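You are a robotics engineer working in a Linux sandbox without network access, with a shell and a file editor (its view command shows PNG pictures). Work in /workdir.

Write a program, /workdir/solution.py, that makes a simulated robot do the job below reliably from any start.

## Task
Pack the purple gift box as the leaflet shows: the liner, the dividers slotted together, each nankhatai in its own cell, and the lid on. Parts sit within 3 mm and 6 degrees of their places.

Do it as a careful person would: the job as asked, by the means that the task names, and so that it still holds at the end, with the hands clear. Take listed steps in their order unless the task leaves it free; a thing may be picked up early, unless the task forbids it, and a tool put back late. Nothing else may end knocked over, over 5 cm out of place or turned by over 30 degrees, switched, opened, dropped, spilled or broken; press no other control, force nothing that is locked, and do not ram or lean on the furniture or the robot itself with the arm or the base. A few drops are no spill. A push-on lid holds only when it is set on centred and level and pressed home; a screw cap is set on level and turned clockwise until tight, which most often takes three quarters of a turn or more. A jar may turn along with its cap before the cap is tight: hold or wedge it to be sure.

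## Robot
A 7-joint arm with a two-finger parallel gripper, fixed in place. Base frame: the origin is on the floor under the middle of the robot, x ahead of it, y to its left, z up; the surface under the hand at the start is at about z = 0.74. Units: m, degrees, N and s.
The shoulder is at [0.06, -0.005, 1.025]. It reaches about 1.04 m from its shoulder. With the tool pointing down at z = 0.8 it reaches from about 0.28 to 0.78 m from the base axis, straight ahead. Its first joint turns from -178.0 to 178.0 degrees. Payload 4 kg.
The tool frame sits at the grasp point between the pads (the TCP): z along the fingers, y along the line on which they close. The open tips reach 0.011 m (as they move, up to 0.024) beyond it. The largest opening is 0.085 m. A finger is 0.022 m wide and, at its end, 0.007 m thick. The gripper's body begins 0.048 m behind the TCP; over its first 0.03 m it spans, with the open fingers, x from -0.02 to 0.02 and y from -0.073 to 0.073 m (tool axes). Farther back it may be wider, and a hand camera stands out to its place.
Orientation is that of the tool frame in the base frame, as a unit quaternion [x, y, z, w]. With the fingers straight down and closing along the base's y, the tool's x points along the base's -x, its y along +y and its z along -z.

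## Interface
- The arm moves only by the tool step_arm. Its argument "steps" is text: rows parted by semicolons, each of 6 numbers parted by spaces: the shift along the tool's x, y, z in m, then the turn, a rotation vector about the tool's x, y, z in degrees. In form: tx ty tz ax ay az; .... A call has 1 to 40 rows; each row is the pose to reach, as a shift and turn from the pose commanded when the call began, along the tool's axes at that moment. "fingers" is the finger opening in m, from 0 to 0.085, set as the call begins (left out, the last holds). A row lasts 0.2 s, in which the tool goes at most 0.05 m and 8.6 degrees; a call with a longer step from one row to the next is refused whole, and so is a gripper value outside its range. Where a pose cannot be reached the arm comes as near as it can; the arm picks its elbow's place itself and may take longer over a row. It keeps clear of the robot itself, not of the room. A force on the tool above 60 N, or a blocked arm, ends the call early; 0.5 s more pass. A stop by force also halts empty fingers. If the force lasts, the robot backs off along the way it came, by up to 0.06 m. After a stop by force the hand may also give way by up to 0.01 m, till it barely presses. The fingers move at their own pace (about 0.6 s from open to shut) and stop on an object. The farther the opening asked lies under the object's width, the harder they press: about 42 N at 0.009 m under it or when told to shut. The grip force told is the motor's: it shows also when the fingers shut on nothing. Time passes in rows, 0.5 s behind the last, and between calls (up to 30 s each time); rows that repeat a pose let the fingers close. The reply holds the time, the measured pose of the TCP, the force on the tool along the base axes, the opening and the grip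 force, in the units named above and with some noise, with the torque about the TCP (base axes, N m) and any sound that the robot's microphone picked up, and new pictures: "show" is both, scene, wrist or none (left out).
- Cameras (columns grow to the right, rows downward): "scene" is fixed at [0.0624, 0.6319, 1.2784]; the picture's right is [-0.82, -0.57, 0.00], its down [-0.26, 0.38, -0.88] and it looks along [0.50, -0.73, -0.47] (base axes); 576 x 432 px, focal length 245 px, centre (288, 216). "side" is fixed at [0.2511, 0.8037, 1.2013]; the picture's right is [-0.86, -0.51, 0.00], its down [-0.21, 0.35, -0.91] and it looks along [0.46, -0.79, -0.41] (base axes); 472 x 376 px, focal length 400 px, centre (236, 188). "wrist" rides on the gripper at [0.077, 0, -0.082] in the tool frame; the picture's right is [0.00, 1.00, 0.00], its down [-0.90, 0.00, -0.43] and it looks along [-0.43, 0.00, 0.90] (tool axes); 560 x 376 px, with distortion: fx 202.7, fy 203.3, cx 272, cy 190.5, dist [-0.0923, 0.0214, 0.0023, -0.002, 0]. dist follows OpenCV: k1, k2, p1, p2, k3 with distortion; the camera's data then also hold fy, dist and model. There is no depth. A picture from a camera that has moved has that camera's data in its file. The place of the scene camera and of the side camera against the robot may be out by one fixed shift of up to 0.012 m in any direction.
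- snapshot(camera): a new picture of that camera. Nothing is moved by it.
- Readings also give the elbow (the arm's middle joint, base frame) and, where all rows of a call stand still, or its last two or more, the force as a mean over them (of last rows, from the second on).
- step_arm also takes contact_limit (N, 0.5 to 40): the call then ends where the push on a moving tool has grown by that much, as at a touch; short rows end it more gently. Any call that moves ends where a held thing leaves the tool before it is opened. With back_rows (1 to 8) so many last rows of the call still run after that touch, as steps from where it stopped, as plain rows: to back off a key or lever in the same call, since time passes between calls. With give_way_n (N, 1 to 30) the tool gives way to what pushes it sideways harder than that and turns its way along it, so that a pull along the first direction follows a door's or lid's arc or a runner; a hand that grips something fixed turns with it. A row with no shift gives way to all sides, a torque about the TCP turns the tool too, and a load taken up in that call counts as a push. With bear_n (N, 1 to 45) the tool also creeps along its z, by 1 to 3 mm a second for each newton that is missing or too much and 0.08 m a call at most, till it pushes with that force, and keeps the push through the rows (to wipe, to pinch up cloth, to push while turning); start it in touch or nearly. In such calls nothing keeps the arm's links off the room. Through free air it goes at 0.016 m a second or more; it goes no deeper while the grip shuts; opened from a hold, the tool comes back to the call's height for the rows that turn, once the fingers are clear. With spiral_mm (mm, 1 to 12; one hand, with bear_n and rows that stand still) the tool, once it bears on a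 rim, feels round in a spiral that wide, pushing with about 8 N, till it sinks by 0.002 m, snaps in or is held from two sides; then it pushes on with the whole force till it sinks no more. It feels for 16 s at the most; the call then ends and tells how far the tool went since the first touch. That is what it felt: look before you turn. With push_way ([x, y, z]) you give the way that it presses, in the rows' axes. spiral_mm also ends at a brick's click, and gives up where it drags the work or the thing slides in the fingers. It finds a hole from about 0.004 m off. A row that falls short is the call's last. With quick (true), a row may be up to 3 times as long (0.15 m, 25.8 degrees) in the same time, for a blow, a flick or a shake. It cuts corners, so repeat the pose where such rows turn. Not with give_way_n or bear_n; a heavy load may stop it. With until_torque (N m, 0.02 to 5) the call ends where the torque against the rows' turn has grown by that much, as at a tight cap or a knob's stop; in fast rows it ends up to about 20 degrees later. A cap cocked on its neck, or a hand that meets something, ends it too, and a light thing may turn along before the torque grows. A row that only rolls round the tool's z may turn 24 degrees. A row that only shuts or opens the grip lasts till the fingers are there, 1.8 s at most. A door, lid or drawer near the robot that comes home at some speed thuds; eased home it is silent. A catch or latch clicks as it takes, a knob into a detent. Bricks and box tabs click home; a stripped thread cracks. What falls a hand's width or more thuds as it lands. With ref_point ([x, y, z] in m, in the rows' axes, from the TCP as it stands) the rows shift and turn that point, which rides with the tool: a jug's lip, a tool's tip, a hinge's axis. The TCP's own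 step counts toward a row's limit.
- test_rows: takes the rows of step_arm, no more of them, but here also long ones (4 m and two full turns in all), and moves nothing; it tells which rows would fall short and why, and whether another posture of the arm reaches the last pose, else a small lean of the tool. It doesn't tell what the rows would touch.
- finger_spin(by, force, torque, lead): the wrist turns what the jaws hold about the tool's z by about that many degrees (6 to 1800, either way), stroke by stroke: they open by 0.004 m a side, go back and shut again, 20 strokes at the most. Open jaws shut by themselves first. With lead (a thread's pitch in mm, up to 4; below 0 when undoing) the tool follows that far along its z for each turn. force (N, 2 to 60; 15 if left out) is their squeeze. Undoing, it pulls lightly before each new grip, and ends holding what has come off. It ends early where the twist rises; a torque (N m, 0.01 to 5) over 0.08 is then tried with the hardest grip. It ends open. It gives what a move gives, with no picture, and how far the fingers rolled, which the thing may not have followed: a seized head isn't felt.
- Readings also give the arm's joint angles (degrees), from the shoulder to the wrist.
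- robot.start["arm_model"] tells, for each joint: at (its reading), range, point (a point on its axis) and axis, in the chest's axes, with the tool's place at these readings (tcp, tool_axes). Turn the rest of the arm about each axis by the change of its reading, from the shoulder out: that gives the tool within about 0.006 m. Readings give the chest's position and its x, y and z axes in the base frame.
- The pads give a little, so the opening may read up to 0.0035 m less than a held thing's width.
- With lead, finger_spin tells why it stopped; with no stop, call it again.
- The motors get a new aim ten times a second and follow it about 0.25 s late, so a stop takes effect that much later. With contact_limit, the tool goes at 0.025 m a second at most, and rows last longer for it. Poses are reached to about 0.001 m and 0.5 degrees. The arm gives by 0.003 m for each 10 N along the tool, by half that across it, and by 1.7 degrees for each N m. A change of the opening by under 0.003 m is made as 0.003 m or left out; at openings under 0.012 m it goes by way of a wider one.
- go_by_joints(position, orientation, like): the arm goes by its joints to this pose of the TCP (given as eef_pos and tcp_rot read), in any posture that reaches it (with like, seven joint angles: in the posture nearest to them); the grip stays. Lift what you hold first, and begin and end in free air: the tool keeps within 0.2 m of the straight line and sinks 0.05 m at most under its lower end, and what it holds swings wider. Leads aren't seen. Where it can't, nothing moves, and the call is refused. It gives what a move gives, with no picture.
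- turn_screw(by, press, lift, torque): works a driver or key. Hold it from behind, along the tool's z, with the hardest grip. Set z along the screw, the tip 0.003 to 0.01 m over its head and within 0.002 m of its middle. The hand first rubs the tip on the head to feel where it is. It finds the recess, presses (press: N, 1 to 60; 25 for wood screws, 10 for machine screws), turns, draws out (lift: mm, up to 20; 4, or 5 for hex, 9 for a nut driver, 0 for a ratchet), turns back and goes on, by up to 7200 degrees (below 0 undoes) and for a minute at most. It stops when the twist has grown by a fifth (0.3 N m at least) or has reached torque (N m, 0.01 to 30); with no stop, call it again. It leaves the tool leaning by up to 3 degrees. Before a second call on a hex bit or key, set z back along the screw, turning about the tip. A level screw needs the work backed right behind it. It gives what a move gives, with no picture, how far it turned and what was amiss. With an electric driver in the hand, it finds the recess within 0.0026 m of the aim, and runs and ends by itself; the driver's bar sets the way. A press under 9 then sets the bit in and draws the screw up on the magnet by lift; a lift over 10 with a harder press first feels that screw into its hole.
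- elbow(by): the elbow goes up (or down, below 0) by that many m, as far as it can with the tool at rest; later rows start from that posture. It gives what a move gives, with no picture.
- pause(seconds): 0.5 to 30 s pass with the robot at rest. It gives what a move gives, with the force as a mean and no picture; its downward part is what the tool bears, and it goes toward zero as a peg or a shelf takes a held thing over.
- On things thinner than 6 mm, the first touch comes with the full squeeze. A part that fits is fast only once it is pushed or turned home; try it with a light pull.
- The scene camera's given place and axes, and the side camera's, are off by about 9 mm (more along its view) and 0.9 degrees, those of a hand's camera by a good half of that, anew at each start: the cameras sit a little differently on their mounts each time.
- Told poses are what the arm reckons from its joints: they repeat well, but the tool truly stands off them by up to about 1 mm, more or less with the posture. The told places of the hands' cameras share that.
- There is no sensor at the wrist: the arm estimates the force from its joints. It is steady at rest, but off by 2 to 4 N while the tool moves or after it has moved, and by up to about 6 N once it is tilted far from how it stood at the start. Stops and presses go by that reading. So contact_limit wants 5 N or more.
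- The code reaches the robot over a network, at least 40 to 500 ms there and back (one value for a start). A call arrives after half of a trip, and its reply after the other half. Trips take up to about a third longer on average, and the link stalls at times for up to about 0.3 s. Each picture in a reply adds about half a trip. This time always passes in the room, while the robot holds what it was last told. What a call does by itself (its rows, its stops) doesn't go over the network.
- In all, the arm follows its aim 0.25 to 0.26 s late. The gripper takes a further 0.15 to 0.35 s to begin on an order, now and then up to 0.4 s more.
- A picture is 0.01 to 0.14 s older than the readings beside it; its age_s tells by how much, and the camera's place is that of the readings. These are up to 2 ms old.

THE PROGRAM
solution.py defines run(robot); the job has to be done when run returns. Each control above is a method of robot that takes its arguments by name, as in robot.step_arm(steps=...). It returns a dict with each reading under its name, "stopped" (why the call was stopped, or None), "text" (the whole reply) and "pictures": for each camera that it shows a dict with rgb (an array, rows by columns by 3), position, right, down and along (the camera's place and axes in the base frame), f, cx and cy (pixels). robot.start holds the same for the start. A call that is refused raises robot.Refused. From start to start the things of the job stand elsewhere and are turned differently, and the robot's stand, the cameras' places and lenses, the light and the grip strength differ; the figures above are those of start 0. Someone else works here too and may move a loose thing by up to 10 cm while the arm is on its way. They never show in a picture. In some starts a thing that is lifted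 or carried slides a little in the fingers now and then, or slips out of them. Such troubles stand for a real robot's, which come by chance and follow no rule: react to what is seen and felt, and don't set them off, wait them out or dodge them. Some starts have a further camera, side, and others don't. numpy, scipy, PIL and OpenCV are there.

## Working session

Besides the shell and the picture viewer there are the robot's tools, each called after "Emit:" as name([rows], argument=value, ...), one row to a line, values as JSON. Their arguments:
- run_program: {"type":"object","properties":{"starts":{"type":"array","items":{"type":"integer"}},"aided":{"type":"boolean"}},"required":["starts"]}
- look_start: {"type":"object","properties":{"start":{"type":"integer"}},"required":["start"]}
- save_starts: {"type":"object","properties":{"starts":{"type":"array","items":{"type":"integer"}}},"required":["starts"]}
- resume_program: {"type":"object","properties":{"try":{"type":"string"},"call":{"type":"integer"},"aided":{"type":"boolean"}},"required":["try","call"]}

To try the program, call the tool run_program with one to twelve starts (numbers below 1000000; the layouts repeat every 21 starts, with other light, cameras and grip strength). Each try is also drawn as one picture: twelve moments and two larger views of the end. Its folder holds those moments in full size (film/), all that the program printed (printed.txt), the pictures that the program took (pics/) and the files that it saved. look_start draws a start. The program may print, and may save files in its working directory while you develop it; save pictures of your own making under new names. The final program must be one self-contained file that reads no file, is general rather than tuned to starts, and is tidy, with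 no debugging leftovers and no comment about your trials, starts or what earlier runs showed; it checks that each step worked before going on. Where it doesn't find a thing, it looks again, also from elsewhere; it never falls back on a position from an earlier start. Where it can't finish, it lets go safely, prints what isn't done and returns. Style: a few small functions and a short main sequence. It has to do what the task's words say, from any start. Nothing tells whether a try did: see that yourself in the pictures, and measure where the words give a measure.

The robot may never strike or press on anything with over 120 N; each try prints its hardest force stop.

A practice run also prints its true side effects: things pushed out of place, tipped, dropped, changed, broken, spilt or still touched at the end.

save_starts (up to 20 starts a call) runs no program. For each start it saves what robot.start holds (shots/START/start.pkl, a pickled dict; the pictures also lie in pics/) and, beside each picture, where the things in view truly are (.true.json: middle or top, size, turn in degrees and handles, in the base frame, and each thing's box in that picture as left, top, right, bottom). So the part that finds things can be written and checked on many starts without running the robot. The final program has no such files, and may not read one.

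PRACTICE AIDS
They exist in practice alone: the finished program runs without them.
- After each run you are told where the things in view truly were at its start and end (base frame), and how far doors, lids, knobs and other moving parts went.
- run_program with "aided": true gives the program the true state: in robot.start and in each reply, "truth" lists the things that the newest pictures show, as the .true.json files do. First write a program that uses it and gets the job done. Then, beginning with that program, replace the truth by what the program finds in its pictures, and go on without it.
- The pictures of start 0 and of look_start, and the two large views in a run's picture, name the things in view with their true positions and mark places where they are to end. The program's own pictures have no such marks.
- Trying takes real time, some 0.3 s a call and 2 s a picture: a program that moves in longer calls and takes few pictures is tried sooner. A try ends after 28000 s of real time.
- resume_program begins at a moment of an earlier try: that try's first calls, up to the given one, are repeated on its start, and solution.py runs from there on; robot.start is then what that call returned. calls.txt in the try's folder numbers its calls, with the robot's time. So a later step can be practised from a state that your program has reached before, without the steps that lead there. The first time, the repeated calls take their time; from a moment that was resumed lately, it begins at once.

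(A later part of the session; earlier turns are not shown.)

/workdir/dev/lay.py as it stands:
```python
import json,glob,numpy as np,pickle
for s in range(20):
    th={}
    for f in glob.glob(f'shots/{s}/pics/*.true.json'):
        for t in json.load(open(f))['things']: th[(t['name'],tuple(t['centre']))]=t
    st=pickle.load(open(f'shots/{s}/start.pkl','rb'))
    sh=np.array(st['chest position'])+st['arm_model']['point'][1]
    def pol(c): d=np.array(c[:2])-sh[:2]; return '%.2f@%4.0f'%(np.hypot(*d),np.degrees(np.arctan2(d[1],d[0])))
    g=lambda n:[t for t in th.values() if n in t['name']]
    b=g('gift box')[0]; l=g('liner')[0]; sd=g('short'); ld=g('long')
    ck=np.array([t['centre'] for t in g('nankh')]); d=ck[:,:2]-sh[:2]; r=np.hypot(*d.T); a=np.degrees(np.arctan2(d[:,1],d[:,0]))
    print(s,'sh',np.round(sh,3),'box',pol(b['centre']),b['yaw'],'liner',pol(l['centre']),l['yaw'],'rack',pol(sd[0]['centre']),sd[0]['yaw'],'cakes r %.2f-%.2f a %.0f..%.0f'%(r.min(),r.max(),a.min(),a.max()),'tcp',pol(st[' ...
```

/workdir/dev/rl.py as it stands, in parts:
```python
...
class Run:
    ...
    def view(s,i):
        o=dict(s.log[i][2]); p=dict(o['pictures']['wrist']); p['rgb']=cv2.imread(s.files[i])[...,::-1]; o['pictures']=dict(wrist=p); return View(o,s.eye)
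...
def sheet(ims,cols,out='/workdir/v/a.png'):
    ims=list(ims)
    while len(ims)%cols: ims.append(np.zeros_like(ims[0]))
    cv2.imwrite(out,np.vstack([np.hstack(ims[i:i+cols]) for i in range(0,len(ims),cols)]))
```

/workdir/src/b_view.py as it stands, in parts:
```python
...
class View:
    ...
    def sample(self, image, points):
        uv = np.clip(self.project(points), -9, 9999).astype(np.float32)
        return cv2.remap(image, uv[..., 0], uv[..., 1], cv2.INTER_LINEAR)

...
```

```bash
cd /workdir && cat src/g_cakes.py dev/e2.py dev/tail.py dev/build.sh
```

```text
# ---------------------------------------------------------------- finding the nankhatai
FLAVOURS = ('pistachio', 'rose', 'cocoa')
FLOWER = dict(pistachio=(-1, 0, 0), rose=(0, -1, 0), cocoa=(0, 0, 1))  # how the flower on top stands out


class Cake:
    def __init__(self, flavour, p):
        self.flavour, self.p = flavour, p


def ring(step, inner, outer):
    """An averaging kernel."""
    ticks = np.arange(-round(outer / step), round(outer / step) + 1) * step
    r = np.hypot(*np.meshgrid(ticks, ticks))
    kernel = ((r >= inner) & (r < outer)).astype(np.float32)
    return kernel / kernel.sum()


def spot_cakes(plan):
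    """Round patches of the three colours, as cakes on the table or on the tray."""
    def mean(mask, inner, outer):
        return cv2.filter2D(plan.masks[mask], -1, ring(plan.step, inner, outer))

    scores = np.array([mean(f, 0, 0.018) - mean(f, 0.025, 0.031) for f in FLAVOURS])
    best, table, cakes = scores.max(0), mean('table', 0.03, 0.042), []
    while best.max() > 0.45:
        i = np.unravel_index(best.argmax(), best.shape)
        cakes.append(Cake(FLAVOURS[scores[:, i[0], i[1]].argmax()], np.r_[plan.points[i][:2], TABLE + FLOOR * (table[i] < 0.35)]))
        cakes[-1].score = best[i], table[i]
        best[norm(plan.points - plan.points[i]) < 0.035] = 0
    return cakes


def flower(view, flavour, top, reach=0.008):
    """Where the flower on a cake shows, level with top and within reach of it; None if it does not."""
    step, radius = 0.00025, 0.009
    ticks = np.arange(-reach - radius, reach + radius + step / 2, step)
    points = top + np.dstack([*np.meshgrid(ticks, ticks), np.zeros((len(ticks),) * 2)])
    image = view.sample(np.log(np.maximum(view.rgb, 0) + 6) @ np.float32(FLOWER[flavour]), points)
    inside = ticks[abs(ticks) < radius + step / 2]
    model = cv2.GaussianBlur((np.hypot(*np.meshgrid(inside, inside)) < 0.005).astype(np.float32), (0, 0), 3)
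    score = cv2.matchTemplate(cv2.GaussianBlur(image, (0, 0), 4), model, cv2.TM_CCOEFF_NORMED)
    i = np.unravel_index(score.argmax(), score.shape)
    found = points[i[0] + len(inside) // 2, i[1] + len(inside) // 2]
    flower.score = score[i]
    return found if score[i] > 0.75 and view.framed(found[None])[0] else None


def list_cakes(bench, views, centre, half):
    """Brings the list of loose cakes up to date with what these views show."""
    plan = Plan(views, centre, half, TABLE + 0.022, 0.003)
    seen = cv2.erode(plan.seen, np.ones((17, 17)), borderValue=0)

    def in_sight(cake):
        j, i = np.round((cake.p[:2] - plan.points[0, 0, :2]) / plan.step).astype(int)
        return 0 <= min(i, j) and max(i, j) < len(seen) and seen[i, j]

    def loose(cake):
        return bench.off_leaflet(cake.p) > 0 and np.any(abs(at(inv(bench.where['rim']), cake.p))[:2] > np.array(BOX[:2]) / 2)

    bench.cakes = [c for c in bench.cakes if not in_sight(c)] + [c for c in spot_cakes(plan) if in_sight(c) and loose(c)]


def triangulate(sightings, guess):
    """The point nearest to the rays (view, point), held loosely to the guessed height."""
    A, b = [0.1 * UP[None]], [0.1 * guess[2:]]
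    for view, point in sightings:
        way = point - view.camera[:3, 3]
        across = np.eye(3) - np.outer(way, way) / (way @ way)
        A, b = A + [across], b + [across @ point]
    return np.linalg.lstsq(np.concatenate(A), np.concatenate(b), rcond=None)[0]


# ---------------------------------------------------------------- packing the nankhatai
CAKE_OPEN, CAKE_HOLD, CAKE_LOOSE = 0.056, 0.0402, 0.047
CAKE_HOVER = 0.036


class Relief:
    """How high things stand round a spot, on a millimetre grid."""

    def __init__(self, bench, centre, but=None):
        self.corner, self.maps = centre[:2] - 0.35, {}
        shapes = [(T, block) for T, blocks in bench.solids() for block in blocks]
        tops = [(T[2, 3] + high[2], at(T, corners(np.subtract(high, low))[[0, 1, 3, 2]] + np.add(low, high) / 2))
                for T, (low, high) in shapes]
        circle = np.array([at(level((0, 0, 0), a), (1, 0, 0)) for a in range(0, 360, 15)])
        tops += [(cake.p[2] + z, cake.p + r * circle) for cake in bench.cakes + bench.packed if cake is not but
                 for r, z in ((0.021, 0.019), (0.0195, 0.022), (0.017, 0.025), (0.013, 0.028))]
        self.heights = np.full((700, 700), TABLE, np.float32)
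        for z, polygon in sorted(tops, key=lambda top: top[0]):
            cv2.fillConvexPoly(self.heights, self.cells(polygon), float(z))

    def cells(self, points):
        return np.round((points[:, :2] - self.corner) * 1000).astype(np.int32)

    def rise(self, points, margin):
        """How far these points have to rise to be clear of all that stands within margin (mm) of them."""
        if margin not in self.maps:
            disc = cv2.getStructuringElement(cv2.MORPH_ELLIPSE, (2 * margin + 1,) * 2)
            self.maps[margin] = cv2.dilate(self.heights, disc)
        j, i = np.clip(self.cells(points), 0, 699).T
        return np.max(self.maps[margin][i, j] - points[:, 2])


def cake_grip(p, heading, lean):
    return hand(p + 0.016 * UP, heading, lean) @ pose((0.0057 * np.sin(np.radians(lean)), 0, 0.004 - tip_of(CAKE[0])))


def clutter(view, cake):
    """A function that tells how high the cloth or the tray's rim may stand under given points."""
    a, b, _ = chroma(cv2.GaussianBlur(view.rgb, (0, 0), 1))
    colours = view.colours()
    other = ~(colours['table'] | colours['pistachio'] | colours['rose'] | colours['purple'])
    heights = (other * np.where(b - a < -0.15, 0.05, 0.017)).astype(np.float32)

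    def under(points):
        low = points * (1, 1, 0) + (TABLE + 0.015) * UP
        known = view.sees(low) & (norm(low[:, :2] - cake.p[:2]) > 0.027)
        return TABLE + view.sample(heights, low[None])[0] * known
    return under


def set_downs(bench, relief, p, lean):
    """Tool poses that let a cake go over p, as low as the fingers allow, with their costs."""
    arm, points = bench.arm, hand_points(CAKE_LOOSE)
    for heading in yaw_of(bench.where['rim']) + np.arange(0, 360, 15):
        T = cake_grip(p, heading, lean)
        if arm.reaches(T, raised(T, CAKE_HOVER)) and bench.off_leaflet(at(T, points)).min() > 0.012:
            drop = max(0.0, relief.rise(at(T, points), 2) + 0.001)
            yield 1000 * drop + 0.03 * abs(arm.split(T)[3]), heading, drop


def pick_ups(bench, relief, cake, lean, under):
    """Headings for taking a cake, with costs that grow as the room round the hand shrinks."""
    arm, points = bench.arm, hand_points(CAKE_OPEN)
    for turn in range(-120, 121, 8):
        T = cake_grip(cake.p, arm.bearing(cake.p) + turn, lean)
        if arm.reaches(T, raised(T, 0.04)):
            world = at(T, points)
            low, room = world[world[:, 2] < TABLE + 0.055], bench.off_leaflet(world).min()
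            tight = [relief.rise(low, margin) > -0.002 for margin in (2, 5, 9)]
            if room > 0.004 and not tight[0]:
                near = np.concatenate([low, cake.p + (low - cake.p) * (1.2, 1.2, 1)])
                soft = np.mean(np.maximum(under(near) - near[:, 2], 0))
                yield 10 * sum(tight) + 1500 * max(0.0, 0.02 - room) + 3000 * soft + 0.03 * abs(turn), arm.bearing(cake.p) + turn


def plan_cake(bench, cake, place, view):
    """The lean, and the headings for taking the cake and for setting it down."""
    here, there, under = Relief(bench, cake.p, cake), Relief(bench, place, cake), clutter(view, cake)
    best = (np.inf,)
    for lean in range(0, 73, 4):
        if 0.4 * lean < best[0]:
            up = min(pick_ups(bench, here, cake, lean, under), default=None)
            down = up and min(set_downs(bench, there, place, lean), default=None)
            if down:
                best = min(best, (0.4 * lean + up[0] + down[0], lean, up[1], down[1], down[2]))
    if len(best) == 1:
        raise Trouble(f'there is no way to take the {cake.flavour} nankhatai')
    print('   plan', np.array(best) * (1, 1, 1, 1, 1000))
    return best[1:]


def pack_cake(bench, flavour, cell):
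    arm = bench.arm
    if not any(c.flavour == flavour for c in bench.cakes):
        list_cakes(bench, bench.overview(), (0.6, 0.25), 0.6)
    old = min((c for c in bench.cakes if c.flavour == flavour), key=lambda c: norm(c.p - arm.shoulder))
    first = bench.look(bench.above(old.p, 0.11), fingers=0.085)
    list_cakes(bench, [first], old.p, 0.2)
    cake = min((c for c in bench.cakes if c.flavour == flavour), key=lambda c: norm(c.p - old.p))
    top = flower(first, flavour, cake.p + CAKE[2] * UP)
    print('   cake', old.p, cake.p, cake.score, flower.score, top)
    cake.p = top - CAKE[2] * UP
    lean, heading, final, drop = plan_cake(bench, cake, at(bench.where['rim'], cell), first)
    second = bench.look(raised(cake_grip(cake.p, heading, lean), 0.04), fingers=CAKE_OPEN)
    again = flower(second, flavour, top)
    cake.p = triangulate([(first, top), (second, again)], top) - CAKE[2] * UP
    print('   again', flower.score, (again - top) * 1e3, cake.p * 1e3)
    grasp = cake_grip(cake.p, heading, lean)
    arm.move(raised(grasp, 0.02))
    arm.move(grasp, contact_limit=6)
    arm.grip(CAKE_HOLD)
    held = at(inv(arm.tool), cake.p + CAKE[2] * UP) * (1, 0, 1)
    print('   gap', arm.gap, arm.reply['finger_force'])
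    bench.cakes.remove(cake)
    arm.move(raised(arm.aim, 0.03), pace=0.015)
    view = bench.look(raised(cake_grip(at(bench.where['rim'], cell), final, lean), CAKE_HOVER))
    seen = flower(view, flavour, at(view.tool, held))
    print('   in hand', flower.score, seen is not None and (at(inv(view.tool), seen) - held) * 1e3, arm.gap, arm.reply['finger_force'])
    bench.track('rim', view, [(level(at(view.tool, held) - CAKE[2] * UP, 0), solid_blocks(CAKE), 0.002)])
    place = at(bench.where['rim'], cell)
    T = cake_grip(place, final, lean)
    T[:2, 3] += (place - at(T, held))[:2]
    arm.move(raised(T, drop + 0.012))
    arm.move(raised(T, drop), contact_limit=6)
    miss = at(inv(bench.where['rim']), at(arm.tool, held)) - cell
    arm.grip(CAKE_LOOSE)
    view = arm.look(arm.drawn_in(raised(arm.aim, 0.04)), pace=0.02)
    bench.track('rim', view)
    place = at(bench.where['rim'], cell)
    seen = flower(view, flavour, place + CAKE[2] * UP)
    print('   landed', flower.score, miss * 1e3, seen is not None and (at(inv(bench.where['rim']), seen) - cell) * 1e3)
    bench.packed.append(Cake(flavour, place))


LEAFLET_PATTERN = ('pcrp', 'rccr', 'prcp')  # the rows of cells from far to near, each from left to right


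def cells_of(flavour):
    return [np.array(((column - 1.5) * PITCH, (1 - row) * PITCH, 0)) for row, letters in enumerate(LEAFLET_PATTERN)
            for column, letter in enumerate(letters) if letter == flavour[0]]

def run(robot):
    arm=Arm(robot); bench=Bench(arm); views=bench.survey()
    parts=[Liner()]+[Divider(LONG,y) for y in (-0.026,0.026)]+[Divider(SHORT,x) for x in (0,-0.052,0.052)]
    for i,part in enumerate(parts):
        print('==',part.name)
        held,seat=take(bench,part)
        insert(bench,part,held,seat)
        if i==0: bench.where['rim']=bench.where['box']@pose((0,0,FLOOR))
        view=bench.look(bench.above(bench.where['rim'][:3,3],0.1),fingers=0.085); bench.track('rim',view)
        out=[]
        for q in parts[1:i+1]:
            T0=bench.where['rim']@q.seat(); T,sh=fit(view,T0,divider_edges(q.size,abs(at(inv(T0),view.camera[:3,3])[1])<0.01))
            out.append(('%.2f'%sh,((inv(T0)@T)[:2,3]*1e3).round(1).tolist(),'%.2f'%yaw_of(inv(T0)@T)))
        print('   placed',out)
    list_cakes(bench,views,(0.6,0.25),0.6); print([(c.flavour[0],c.p.round(3).tolist()) for c in bench.cakes])
    for f in FLAVOURS:
        for cell in cells_of(f):
            print('==',f,cell)
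            try: pack_cake(bench,f,cell)
            except Trouble as e:
                print('TROUBLE',e)
                if 'no way' not in str(e): raise
    print('== lid'); part=Lid(); held,seat=take(bench,part); insert(bench,part,held,seat)
    view=bench.look(bench.above(bench.where['rim'][:3,3],0.14),fingers=0.085)
    T0=bench.where['rim']@seat; T,sh=fit(view,T0,LID_LINE,LOOSE); print('lid',sh,(inv(T0)@T)[:3,3]*1e3,turn_of(inv(T0)@T))


# ---- development only
import pickle as _pickle, os as _os, time as _time
_FITS = []
class _Rec:
    def __init__(s, robot): s._r = robot; s.start = robot.start; s.Refused = robot.Refused; s.log = [('start', {}, s._slim(robot.start))]
    def _slim(s, o):
        d = {k: v for k, v in o.items() if k not in ('pictures',)}
        d['pictures'] = {c: {k: v for k, v in p.items() if k != 'rgb'} for c, p in o.get('pictures', {}).items()}
        if _B: d['state'] = dict(eye=dict(vars(_B[0].arm.eye)), where=dict(_B[0].where), leaflet=getattr(_B[0], 'leaflet', None))
        return d
    def __getattr__(s, name):
        f = getattr(s._r, name)
        def g(**k):
            o = f(**k); s.log.append((name, k, s._slim(o)))
            for p in o.get('pictures', {}).values(): p['call'] = len(s.log) - 1
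            return o
        return g
_B = []
_init = Bench.__init__
def _new(self, *a): _init(self, *a); _B.append(self)
Bench.__init__ = _new
_fit = fit
def fit(view, T, edges, slack=FLAT, screens=(), *a, **k):
    out = _fit(view, T, edges, slack, screens, *a, **k)
    _FITS.append((view.picture.get('call'), T, out[0], out[1], [vars(e) for e in edges], slack, screens)); return out
_run = run
_LINES = []
def print(*a):
    _LINES.append('[%d] ' % (len(_R.log) - 1) + ' '.join(str(x) for x in a).replace('np.float64', '').replace('np.float32', '').replace('array', ''))
def run(robot):
    global _R
    np.set_printoptions(precision=3, suppress=True, linewidth=200)
    _R = _Rec(robot)
    try: _run(_R)
    except Exception:
        import traceback; _LINES.append('CRASH ' + ' | '.join(l.strip() for l in traceback.format_exc().splitlines()[-9:] if '^' not in l and '~' not in l))
    finally:
        _pickle.dump(_R.log, open('log.pkl', 'wb')); _pickle.dump(_FITS, open('fits.pkl', 'wb')); open('notes.txt', 'w').write('\n'.join(_LINES) + '\n')
#!/bin/bash
# build.sh [experiment file]: development build of solution.py
cd /workdir; cat src/*.py $1 dev/tail.py > solution.py; python3 -m py_compile solution.py
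```

```bash
cd /workdir && ls runs; ls runs/010_start23; cat runs/010_start23/notes.txt | cut -c1-200; echo; cat runs/010_start30/notes.txt | cut -c1-220; cat dev/showlog.py dev/ov.py dev/rl.py
```

```text
002_start0
003_start0
004_start21
004_start22
004_start23
004_start24
004_start25
004_start26
004_start27
004_start28
004_start29
004_start30
005_start0
006_start0
007_start0
008_start0
009_start0
009_start22
010_start0
010_start23
010_start30
calls.txt
film
film.png
fits.pkl
log.pkl
notes.txt
pics
printed.txt
solution.py
[10] cal 0.9149797570850202 [-0.812 -1.222  6.754] [0.634 0.21  0.74 ] 132.5506111054312
[10] leaflet 1.0 [0.722 0.321 0.74 ] -47.2692396661985 155.27539
[10] == liner
[11]    track liner 0.98 [-0.102  0.195 -0.   ] 0.04
[11]    grip 21.3 [((0.637), ([-24.,   0.,  -0.,   0.])), ((0.539), ([-65.,  -0.,  -0.,   0.]))]
[12]    take liner 0.90 [ 0.061 -0.06   0.   ] [ 0.725 -0.12   0.74 ] 139.48329667594112
[15]    gap 0.0027 20.7
[17]    held 0.86 [ 0.04  -0.077 -0.866] [-0.429 -0.047  0.296]
[17]    track box 0.97 [-0.439 -0.111  0.   ] -0.00
[20]    settle 1 [[-0.02, 0.1], [-0.07, 0.15], [0.05, 0.16], [-0.0, 0.22]]
[21]   down 0.005 True [-0.2, -0.7, 1.0] [[0.09, -0.05, -0.42], [0.16, -0.15, -0.28]]
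[21]    held 0.87 [ 0.055 -0.011  0.111] [ 0.146  0.076 -0.07 ]
[24]    track rim 1.00 [0.41  0.268 0.   ] -0.19
[24]    placed []
[24] == long divider
[25]    divider 0.93717045 (([0.516, 0.127, 0.746]), (134.5))
[25]    grip 21.9 [((0.474), ([-62.,   0.,   0.,   0.])), ((0.635), ([-69.,   0.,  -0.,   0.]))]
[26]    take long divider 1.00 [-1.604  0.411  0.   ] [0.517 0.126 0.746] 134.30289080308734
[29]    gap 0.0021 19.6
[31]    held 1.00 [ 0.423  0.1   -0.   ] [-0.   -0.    0.13]
[31]    track rim 1.00 [-0.559 -0.033  0.   ] -0.07
[37]    settle 4 [[-0.08, 0.34], [-0.08, 0.34], [-0.17, 0.25], [-0.17, 0.25]]
[38]   down 0.0005 True [-0.8, 0.2, 1.6] [[0.23, -0.1, -0.68], [0.23, 0.02, 0.08]]
[38]    held 1.00 [-0.043 -0.03   0.   ] [ 0.     0.    -0.027]
[41]    track rim 1.00 [0.363 0.017 0.   ] 0.07
[41]    placed [('1.00', [-0.1, -0.4], '-0.01')]
[41] == long divider
[42]    divider 0.9287588 (([0.498, 0.108, 0.746]), (134.5))
[42]    grip 20.7 [((0.451), ([-60.,   0.,   0.,   0.])), ((0.587), ([-67.,   0.,  -0.,   0.]))]
[43]    take long divider 1.00 [-0.439  0.392  0.   ] [0.498 0.108 0.746] 134.31995393483106
[46]    gap 0.0021 19.0
[48]    held 1.00 [ 0.067 -0.007 -0.   ] [ 0.    -0.    -0.252]
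[48]    track rim 1.00 [-0.225  0.088  0.   ] -0.08
[52]    settle 2 [[0.07, -0.12], [0.08, -0.12], [-0.31, -0.46], [-0.3, -0.47]]
[53]   down 0.0005 True [0.0, 0.2, 2.2] [[0.39, -0.59, 0.01], [0.38, -0.08, 0.39]]
[53]    held 1.00 [-0.002 -0.019 -0.   ] [ 0.     0.    -0.019]
[56]    track rim 1.00 [0.855 0.18  0.   ] 0.17
[56]    placed [('1.00', [-0.2, -0.1], '-0.13'), ('1.00', [0.1, 0.0], '-0.00')]
[56] == short divider
[57]    divider 0.9832833 (([0.441, 0.053, 0.746]), (134.0))
[57]    grip 18.1 [((0.386), ([-54.,   0.,   0.,   0.])), ((0.611), ([22., -0., -0.,  0.]))]
[58]    take short divider 1.00 [-0.468 -0.445 -0.   ] [0.442 0.053 0.746] 134.11870782537017
[61]    gap 0.0021 19.3
[63]    held 1.00 [ 0.092 -0.169 -0.   ] [ 0.    0.   -0.15]
[63]    track rim 1.00 [-0.341 -0.156 -0.   ] -0.01
[65]    settle 0 [[-0.02, 0.04], [-0.02, 0.04], [0.23, -0.24], [0.24, -0.23]]
[66]   down 0.0005 True [-1.2, -0.5, 2.6] [[-0.37, 0.01, 0.57], [-0.37, 0.39, -0.17]]
[66]    held 1.00 [0.019 0.016 0.   ] [-0.     0.     0.001]
[69]    track rim 1.00 [ 0.063  0.231 -0.   ] 0.03
[69]    placed [('1.00', [-0.1, -0.3], '-0.07'), ('1.00', [0.1, 0.0], '0.02'), ('1.00', [-0.6, -0.0], '0.10')]
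[69] == short divider
[70]    divider 0.9846 (([0.479, 0.09 , 0.746]), (134.0))
[70]    grip 19.4 [((0.429), ([-59.,   0.,   0.,   0.])), ((0.632), ([26., -0., -0.,  0.]))]
[71]    take short divider 1.00 [-0.022  0.277 -0.   ] [0.479 0.09  0.746] 134.00907949011332
[74]    gap 0.0021 18.8
[76]    held 1.00 [-0.293  0.337  0.   ] [-0.    -0.    -0.046]
[76]    track rim 1.00 [-0.268 -0.229  0.   ] -0.00
[79]    settle 1 [[-0.41, 0.03], [-0.41, 0.03], [-0.4, 0.02], [-0.4, 0.02]]
[80]   down 0.0005 True [0.2, 0.0, 1.2] [[-0.08, -0.1, 0.11], [-0.08, -0.09, 0.28]]
[80]    held 1.00 [0.01  0.026 0.   ] [-0.     0.     0.015]
[83]    track rim 1.00 [0.265 0.045 0.   ] 0.00
[83]    placed [('1.00', [-0.1, -0.3], '-0.07'), ('1.00', [0.0, 0.0], '0.00'), ('1.00', [-0.5, -0.1], '0.09'), ('1.00', [0.2, -0.1], '0.01')]
[83] == short divider
[84]    divider 0.9800107 (([0.461, 0.072, 0.746]), (134.0))
[84]    grip 18.1 [((0.408), ([-57.,   0.,   0.,   0.])), ((0.594), ([17., -0., -0.,  0.]))]
[85]    take short divider 1.00 [-0.18   0.414 -0.   ] [0.46  0.072 0.746] 133.94635607759608
[88]    gap 0.0021 19.1
[90]    held 1.00 [0.227 0.485 0.   ] [-0.     0.     0.268]
[90]    track rim 1.00 [-0.194 -0.114  0.   ] -0.02
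[95]    settle 3 [[-0.19, 0.03], [-0.18, 0.04], [0.03, -0.2], [0.03, -0.2]]
[96]   down 0.0005 True [-0.9, 0.6, 2.4] [[0.34, -0.25, -0.58], [0.34, 0.07, -0.42]]
[96]    held 1.00 [-0.104  0.034  0.   ] [-0.    -0.     0.037]
[99]    track rim 1.00 [ 0.131  0.431 -0.   ] -0.01
[99]    placed [('1.00', [0.0, -0.3], '-0.05'), ('1.00', [-0.3, 0.1], '0.07'), ('1.00', [-0.5, -0.0], '0.12'), ('1.00', [0.1, -0.1], '0.04'), ('1.00', [0.5, -0.4], '0.14')]
[99] [('r', [0.336, 0.28, 0.744]), ('r', [0.384, 0.328, 0.744]), ('r', [0.474, 0.415, 0.744]), ('p', [0.282, 0.313, 0.744]), ('p', [0.243, 0.466, 0.74]), ('r', [0.357, 0.397, 0.744]), ('p', [0.546, 0.
[99] == pistachio [-0.078  0.052  0.   ]
[100]    cake [0.282 0.313 0.744] [0.28  0.311 0.744] ((0.99999994), (0.29516602)) 0.76810163 [0.281 0.311 0.772]
[100]    plan [ 13.471   0.     15.418 372.44   12.248]
[101]    again 0.8027105 [ 0.25 -0.25  0.  ] [281.054 311.105 743.758]
[104]    gap 0.0416 2.2
[106]    in hand 0.6239003 False 0.0416 1.8
[106]    track rim 1.00 [-0.122 -0.229 -0.   ] 0.01
[110]    track rim 1.00 [-0.257 -0.13  -0.   ] -0.00
[110]    landed 0.72789085 [-0.002  0.495 40.975] False
[110] == pistachio [0.078 0.052 0.   ]
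[111]    cake [0.244 0.458 0.74 ] [0.242 0.465 0.74 ] ((0.99999994), (1.0)) 0.8024824 [0.244 0.466 0.768]
[111]    plan [ 12.286   0.     69.092 387.448  12.248]
[112]    again 0.77486366 [0.5 0.5 0. ] [243.657 465.771 739.122]
[115]    gap 0.0416 2.4
[117]    in hand 0.65507746 False 0.0416 1.8
[117]    track rim 1.00 [ 0.589  0.377 -0.   ] -0.07
[121]    track rim 1.00 [-0.083 -0.32   0.   ] 0.08
[121]    landed 0.78273076 [ 0.377 -0.426 39.839] [ 0.247 -1.582 28.   ]
[121] == pistachio [-0.078 -0.052  0.   ]
[122]    cake [0.546 0.37  0.74 ] [0.547 0.368 0.74 ] ((0.99999994), (0.4729518)) 0.7427578 None
CRASH try: _run(_R) | File "solution.py", line 1099, in run | try: pack_cake(bench,f,cell) | File "solution.py", line 1041, in pack_cake | cake.p = top - CAKE[2] * UP | TypeError: unsupported operand 

[10] cal 0.8984615384615384 [-1.992  1.509  5.545] [0.621 0.487 0.74 ] 3.1579527169345374
[10] leaflet 0.9918032786885246 [0.628 0.638 0.74 ] -1.5873500902433606 137.9209
[10] == liner
[11]    track liner 0.99 [0.023 0.864 0.   ] 0.01
[11]    grip 49.3 [((0.71), ([-15.,   0., -27.,   0.])), ((0.584), ([-41.,  -0., -27.,   0.]))]
[12]    take liner 0.98 [0.58  0.055 0.   ] [0.87  0.324 0.74 ] 4.619811034301164
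[15]    gap 0.0027 38.7
[16]    STOP stopped in row 4: the held thing left the tool; the commanded pose is now the measured one | 
CRASH File "solution.py", line 1086, in run | held,seat=take(bench,part) | File "solution.py", line 834, in take | arm.move(raised(arm.aim, 0.03), pace=0.01) | File "solution.py", line 546, in move | raise Trouble(f"the 
import pickle,sys,glob,numpy as np
from scipy.spatial.transform import Rotation as R
d=glob.glob(f'/workdir/runs/{sys.argv[1]}*')[0]; log=pickle.load(open(d+'/log.pkl','rb'))
a,b=int(sys.argv[2]),int(sys.argv[3])
for i in range(a,min(b+1,len(log))):
    n,k,o=log[i]; rows=k.get('steps','').split(';')
    print(i,n[:4],len(rows),' '.join('%.1f'%(float(v)*(1000 if j<3 else 1)) for j,v in enumerate(rows[-1].split())),{x:(round(v,4) if isinstance(v,float) else v) for x,v in k.items() if x not in('steps','show')},'t',o.get('time'),o.get('eef_pos'),'F',o.get('wrist_force'),'gap',o.get('finger_gap'),o.get('finger_force'),o['stopped'] or '', o.get('joint angles') if 'j' in sys.argv[4:] else '')
    if 't' in sys.argv[4:]: print('   ',o['text'].split('\ntime')[0][:400])
exec(open('/workdir/dev/rl.py').read())
# ov.py cols scale run:call[:n] ...
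cols,k=int(sys.argv[1]),float(sys.argv[2]); ims=[]
for a in sys.argv[3:]:
    name,calls=a.split(':'); r=Run(name.replace('/','_start'))
    for c in map(int,calls.split(',')):
        v=r.view(c); im=canvas(v,k)
        for call,T0,T,sh,es,slack,screens in r.fits:
            if call==c: overlay(im,v,T,r.edges(es),screens,k)
        cv2.putText(im,f'{name}:{c}',(4,14),0,0.5,(0,0,255),1); ims.append(im)
sheet(ims,cols)
import sys,glob,pickle,json,numpy as np,cv2
np.set_printoptions(precision=3,suppress=True,linewidth=200)
for f in sorted(glob.glob('/workdir/src/*.py')): exec(compile(open(f).read(),f,'exec'))
class Run:
    def __init__(s,name):
        s.d=sorted(glob.glob(f'/workdir/runs/{name}'))[-1]; s.log=pickle.load(open(s.d+'/log.pkl','rb'))
        calls=[i for i,l in enumerate(s.log) if 'wrist' in l[2]['pictures']]; s.files=dict(zip(calls,sorted(glob.glob(s.d+'/pics/*_wrist.png'))))
        try: s.fits=pickle.load(open(s.d+'/fits.pkl','rb'))
        except Exception: s.fits=[]
        s.eye=Eye(); st=s.log[-1][2].get('state')
        if st: s.eye.__dict__.update(st['eye'])
    def view(s,i):
        o=dict(s.log[i][2]); p=dict(o['pictures']['wrist']); p['rgb']=cv2.imread(s.files[i])[...,::-1]; o['pictures']=dict(wrist=p); return View(o,s.eye)
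    def where(s,i): return s.log[min(i+1,len(s.log)-1)][2]['state']['where']
    def edges(s,es):
        out=[]
        for e in es: x=Edge.__new__(Edge); x.__dict__.update(e); out.append(x)
        return out
def canvas(v,k=2,gain=1.0): return cv2.resize(np.clip(v.raw[...,::-1]*gain,0,255).astype('u1'),None,fx=k,fy=k,interpolation=cv2.INTER_CUBIC)
def dots(im,uv,col,k=2,r=1):
    for p in np.reshape(uv,(-1,2)): cv2.circle(im,(int(round((p[0]+.5)*k-.5)),int(round((p[1]+.5)*k-.5))),r,col,-1)
def overlay(im,v,T,edges,screens=(),k=2):
    for e in edges:
        h=find_edge(v,T,e,1.5,screens)
        if h:
            p,uv,n,ok=h; pr=v.project(at(T,p)); good=ok&(abs(np.sum((pr-uv)*n,1))<0.8)
            dots(im,pr[good],(0,255,0),k); dots(im,pr[~good],(0,0,255),k)
def sheet(ims,cols,out='/workdir/v/a.png'):
    ims=list(ims)
    while len(ims)%cols: ims.append(np.zeros_like(ims[0]))
    cv2.imwrite(out,np.vstack([np.hstack(ims[i:i+cols]) for i in range(0,len(ims),cols)]))
```

```bash
cd /workdir && python3 dev/showlog.py 010_start30 11 17 t | cut -c1-330; python3 dev/showlog.py 010_start23 101 110 | cut -c1-250; python3 dev/ov.py 3 1 010/23:100,106,110,117,121,122
```

```text
11 step 18 -292.1 89.2 10.4 -37.5 22.0 114.6 {} t 39.6 [0.8221, 0.3033, 0.8791] F [0.2, 0.4, -0.5] gap 0.0853 0.1  
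    time: 39.6
eef_pos: [0.8221, 0.3033, 0.8791]
tcp_rot: [0.933, 0.182, 0.304, -0.06]
wrist_force: [0.2, 0.4, -0.5]
mean force: [1.02, 0.15, -0.38]
ft_torque: [0.05, 0.07, 0.14]
finger_gap: 0.0853
finger_force: 0.1
joint angles: [11.4, 59.2, -25.3, 56.8, 35.9, 33.5, -20.3]
elbow: [0.4142, 0.065, 1.2431]
joints allow a turn about the tool's z of: [200.0, -210.0]
chest position: [0.0, -0.0001, 1.0248]

12 step 6 -26.5 71.7 67.5 -9.2 -9.1 14.9 {'fingers': 0.024} t 41.5 [0.8665, 0.2437, 0.8091] F [0.2, 1.1, -0.8] gap 0.024 0.0  
    time: 41.5
eef_pos: [0.8665, 0.2437, 0.8091]
tcp_rot: [0.972, 0.038, 0.232, -0.009]
wrist_force: [0.2, 1.1, -0.8]
mean force: [0.67, 0.97, -0.72]
ft_torque: [-0.09, -0.38, 0.09]
finger_gap: 0.024
finger_force: 0.0
joint angles: [14.7, 73.2, -20.1, 30.7, 31.2, 53.0, -25.4]
elbow: [0.4499, 0.097, 1.149]
joints allow a turn about the tool's z of: [160.0, -210.0]
chest position: [0.0, -0.0001, 1.0248]
13 step 2 -8.0 -0.2 17.2 0.0 0.0 -0.1 {} t 42.7 [0.8671, 0.2444, 0.7898] F [1.6, 0.1, 0.8] gap 0.024 0.1  
    time: 42.7
eef_pos: [0.8671, 0.2444, 0.7898]
tcp_rot: [0.972, 0.039, 0.232, -0.01]
wrist_force: [1.6, 0.1, 0.8]
ft_torque: [0.25, 0.25, -0.01]
finger_gap: 0.024
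finger_force: 0.1
joint angles: [14.8, 74.6, -19.6, 31.0, 31.3, 51.3, -25.9]
elbow: [0.4529, 0.0978, 1.139]
joints allow a turn about the tool's z of: [160.0, -210.0]
chest position: [0.0, -0.0001, 1.0248]
chest axes: [[1.0, 0.0, 0.0], [0.
14 step 2 -7.2 0.0 14.1 -0.0 0.0 -0.0 {'contact_limit': 10} t 44.1 [0.8666, 0.2443, 0.7736] F [0.6, -0.3, -0.2] gap 0.024 0.1  
    time: 44.1
eef_pos: [0.8666, 0.2443, 0.7736]
tcp_rot: [0.972, 0.039, 0.232, -0.009]
wrist_force: [0.6, -0.3, -0.2]
ft_torque: [0.18, -0.09, 0.03]
finger_gap: 0.024
finger_force: 0.1
joint angles: [14.8, 75.6, -19.2, 31.6, 31.4, 49.8, -26.4]
elbow: [0.4551, 0.0989, 1.1319]
joints allow a turn about the tool's z of: [160.0, -210.0]
chest position: [0.0, -0.0001, 1.0248]
chest axes: [[1.0, 0.0, 0.0],
15 step 5 0.0 -0.0 -0.0 -0.0 0.0 -0.0 {'fingers': 0.0} t 46.2 [0.8667, 0.2442, 0.7737] F [1.1, -0.1, -0.3] gap 0.0027 38.7  
    time: 46.2
eef_pos: [0.8667, 0.2442, 0.7737]
tcp_rot: [0.972, 0.039, 0.232, -0.009]
wrist_force: [1.1, -0.1, -0.3]
mean force: [0.61, -0.31, -0.18]
ft_torque: [0.17, 0.01, 0.16]
finger_gap: 0.0027
finger_force: 38.7
joint angles: [14.8, 75.6, -19.2, 31.6, 31.4, 49.7, -26.4]
elbow: [0.4551, 0.0989, 1.1319]
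joints allow a turn about the tool's z of: [160.0, -210.0]
chest position: [0.0, -0.0001, 1.0
16 step 4 13.6 0.0 -26.7 -0.0 0.0 0.0 {} t 47.6 [0.8663, 0.244, 0.8041] F [1.1, 0.3, -1.2] gap 0.0 35.2 stopped in row 4: the held thing left the tool; the commanded pose is now the measured one 
    time: 47.6
eef_pos: [0.8663, 0.244, 0.8041]
tcp_rot: [0.972, 0.039, 0.232, -0.009]
wrist_force: [1.1, 0.3, -1.2]
ft_torque: [0.11, -0.13, 0.0]
finger_gap: 0.0
finger_force: 35.2
joint angles: [14.4, 73.7, -22.0, 30.7, 33.4, 52.9, -26.2]
elbow: [0.452, 0.0949, 1.145]
joints allow a turn about the tool's z of: [160.0, -210.0]
chest position: [0.0, -0.0001, 1.0248]
chest axes: [[1.0, 0.0, 0.0], [0.0,
101 step 9 33.0 0.2 50.0 -7.0 -19.2 39.6 {'fingers': 0.056} t 223.2 [0.2809, 0.3115, 0.818] F [0.3, -0.3, 3.0] gap 0.0565 0.0  
102 step 2 0.0 0.2 20.1 -0.0 0.1 -0.0 {} t 224.4 [0.2808, 0.3111, 0.7982] F [0.2, -0.7, 2.3] gap 0.0565 0.1  
103 step 2 0.1 0.0 20.0 -0.0 0.1 0.0 {'contact_limit': 6} t 226.1 [0.2809, 0.3109, 0.7779] F [-0.6, -0.6, 1.9] gap 0.0565 0.0  
104 step 5 -0.0 0.0 0.0 0.0 -0.0 -0.0 {'fingers': 0.0402} t 228.2 [0.281, 0.3109, 0.7782] F [-0.5, -0.4, 2.3] gap 0.0416 2.2  
105 step 3 -0.1 -0.0 -30.0 -0.0 0.0 -0.0 {} t 229.5 [0.2809, 0.311, 0.8084] F [-0.8, 0.8, 1.6] gap 0.0416 1.5  
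106 step 14 302.8 283.9 -6.7 -0.0 0.1 3.0 {} t 233.0 [0.6486, 0.1179, 0.8156] F [-1.2, -0.2, 1.7] gap 0.0416 1.8  
107 step 2 -0.3 0.2 12.1 0.1 -0.0 0.0 {} t 234.2 [0.6482, 0.117, 0.8039] F [-0.4, 0.4, 1.2] gap 0.0416 2.1  
108 step 2 0.0 -0.2 12.3 0.1 -0.0 0.0 {'contact_limit': 6} t 235.6 [0.6478, 0.1173, 0.7913] F [-0.8, 0.0, 0.9] gap 0.0416 2.0  
109 step 5 0.0 -0.0 0.0 -0.0 0.0 -0.0 {'fingers': 0.047} t 237.5 [0.6478, 0.1173, 0.7914] F [-1.3, 0.4, 1.1] gap 0.0473 0.1  
110 step 4 0.0 -0.0 -40.0 -0.0 -0.0 -0.0 {} t 239.0 [0.6475, 0.1174, 0.8317] F [-1.1, 0.5, 1.9] gap 0.0473 0.0  
```

View /workdir/v/a.png

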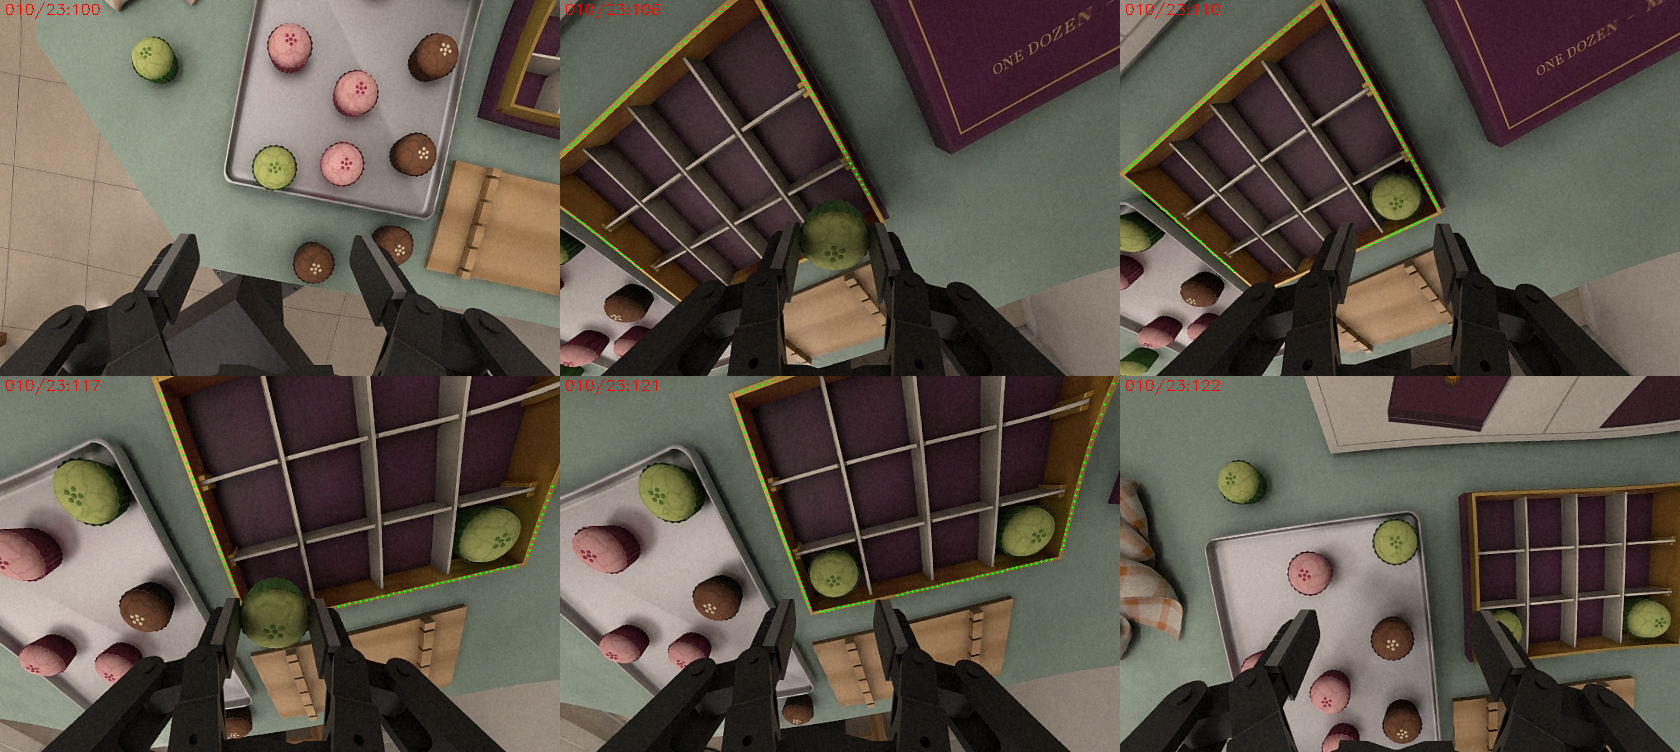

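```bash
cd /workdir && cat > dev/t10.py <<'E'
exec(open('/workdir/dev/rl.py').read())
r=Run('010_start23'); ims=[]
def crop(v,top,half=0.025,step=0.000125):
    t=np.arange(-half,half,step); P=top+np.dstack([*np.meshgrid(t,t),np.zeros((len(t),)*2)])
    return np.clip(v.sample(v.rgb,P)[...,::-1]*1.3,0,255).astype('u1')
for c,top in ((101,(0.2811,0.3111,0.772)),(112,(0.2437,0.4658,0.768)),(100,(0.336,0.28,0.772)),(122,(0.547,0.368,0.772))):
    ims.append(crop(r.view(c),np.array(top)))
sheet(ims,4)
E
OMP_NUM_THREADS=1 python3 dev/t10.py; python3 dev/lay.py | head -30; cat runs/010_start23/printed.txt | head -20
```

```text
0 sh [ 0.06  -0.006  1.025] box 0.67@   0 -85.0 liner 0.57@ -30 -87.0 rack 0.50@  -0 -90.0 cakes r 0.59-0.99 a 15..37 tcp 0.41@  24 1.0378 scene [0.06 0.63 1.28] True
1 sh [ 0.062 -0.005  1.025] box 0.68@  -0 -81.0 liner 0.58@ -28 -89.0 rack 0.49@   1 -90.0 cakes r 0.49-0.79 a 20..39 tcp 0.49@  32 1.0485 scene [0.06 0.64 1.43] True
2 sh [ 0.065 -0.002  1.025] box 0.61@  20 -47.0 liner 0.67@ -10 -41.0 rack 0.42@  13 -46.0 cakes r 0.29-0.68 a 38..69 tcp 0.40@  71 1.0586 scene [0.4  0.49 1.43] True
3 sh [ 0.062 -0.005  1.025] box 0.69@  -8 -89.0 liner 0.62@ -34 -86.0 rack 0.50@ -12 -92.0 cakes r 0.44-0.95 a 9..34 tcp 0.47@  38 1.0007 scene [ 0.23 -0.49  1.43] True
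4 sh [ 0.057 -0.005  1.025] box 0.60@  -8 -95.0 liner 0.56@ -45 -88.0 rack 0.40@ -13 -89.0 cakes r 0.34-0.87 a 15..37 tcp 0.45@ -38 0.9868 scene [0.06 0.49 1.43] True
5 sh [ 0.057 -0.004  1.025] box 0.65@ -10 -86.0 liner 0.57@ -38 -86.0 rack 0.46@ -12 -90.0 cakes r 0.39-0.88 a 8..26 tcp 0.40@   9 1.0792 scene [0.41 0.64 1.43] True
6 sh [ 0.058 -0.005  1.025] box 0.63@  -5 -100.0 liner 0.56@ -35 -82.0 rack 0.45@  -4 -89.0 cakes r 0.42-0.91 a 17..39 tcp 0.38@ -37 0.9753 scene [0.24 0.49 1.28] True
7 sh [ 0.06  -0.006  1.025] box 0.57@  -6 -92.0 liner 0.54@ -38 -94.0 rack 0.40@  -9 -87.0 cakes r 0.44-0.91 a 19..43 tcp 0.41@  25 1.0753 scene [ 0.23 -0.48  1.27] True
8 sh [0.065 0.003 1.025] box 0.65@ -14 -83.0 liner 0.64@ -45 -87.0 rack 0.46@ -19 -87.0 cakes r 0.38-0.88 a 1..31 tcp 0.40@  -7 1.0728 scene [0.23 0.64 1.43] True
9 sh [ 0.065 -0.     1.025] box 0.74@  41 3.0 liner 0.87@  22 5.0 rack 0.62@  29 -5.0 cakes r 0.31-0.69 a 47..90 tcp 0.46@  90 1.0165 scene [0.4  0.64 1.43] True
10 sh [ 0.058 -0.005  1.025] box 0.65@  -7 -89.0 liner 0.58@ -38 -90.0 rack 0.45@ -10 -91.0 cakes r 0.47-0.72 a 9..37 tcp 0.54@ -34 0.9848 scene [0.06 0.63 1.44] True
11 sh [ 0.063 -0.005  1.025] box 0.70@ -12 -90.0 liner 0.67@ -40 -92.0 rack 0.52@ -18 -82.0 cakes r 0.43-0.94 a 5..27 tcp 0.41@  42 1.0189 scene [ 0.06 -0.49  1.27] True
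12 sh [ 0.057 -0.004  1.025] box 0.66@   5 -37.0 liner 0.77@ -20 -47.0 rack 0.51@  -7 -45.0 cakes r 0.28-0.76 a 13..46 tcp 0.41@  13 1.0845 scene [0.23 0.63 1.28] True
13 sh [ 0.061 -0.005  1.025] box 0.63@   7 -50.0 liner 0.74@ -19 -36.0 rack 0.51@  -7 -45.0 cakes r 0.36-0.72 a 20..60 tcp 0.49@  32 1.0149 scene [ 0.07 -0.64  1.44] True
14 sh [ 0.062 -0.005  1.025] box 0.71@   0 -47.0 liner 0.86@ -23 -47.0 rack 0.61@ -14 -46.0 cakes r 0.34-0.60 a -7..35 tcp 0.48@ -10 1.0283 scene [ 0.06 -0.49  1.43] True
15 sh [ 0.062 -0.005  1.025] box 0.64@  -8 -93.0 liner 0.60@ -42 -87.0 rack 0.45@ -13 -93.0 cakes r 0.40-0.80 a 10..36 tcp 0.39@ -14 1.0768 scene [0.07 0.64 1.28] True
16 sh [ 0.059 -0.005  1.025] box 0.64@  -9 -98.0 liner 0.60@ -41 -90.0 rack 0.45@ -12 -90.0 cakes r 0.42-0.72 a 10..26 tcp 0.49@ -26 1.0597 scene [0.06 0.49 1.43] True
17 sh [ 0.064 -0.004  1.025] box 0.58@   4 -101.0 liner 0.47@ -29 -98.0 rack 0.39@   8 -87.0 cakes r 0.42-0.73 a 22..50 tcp 0.46@  47 0.9962 scene [0.06 0.64 1.43] True
18 sh [ 0.062 -0.005  1.025] box 0.65@   7 -42.0 liner 0.74@ -18 -40.0 rack 0.52@  -9 -45.0 cakes r 0.27-0.55 a -1..54 tcp 0.50@  32 0.9976 scene [ 0.23 -0.48  1.28] True
19 sh [ 0.062 -0.005  1.025] box 0.62@ -15 -93.0 liner 0.56@ -46 -92.0 rack 0.42@ -20 -90.0 cakes r 0.35-0.64 a 8..34 tcp 0.48@  -3 1.0047 scene [0.41 0.48 1.27] True
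```

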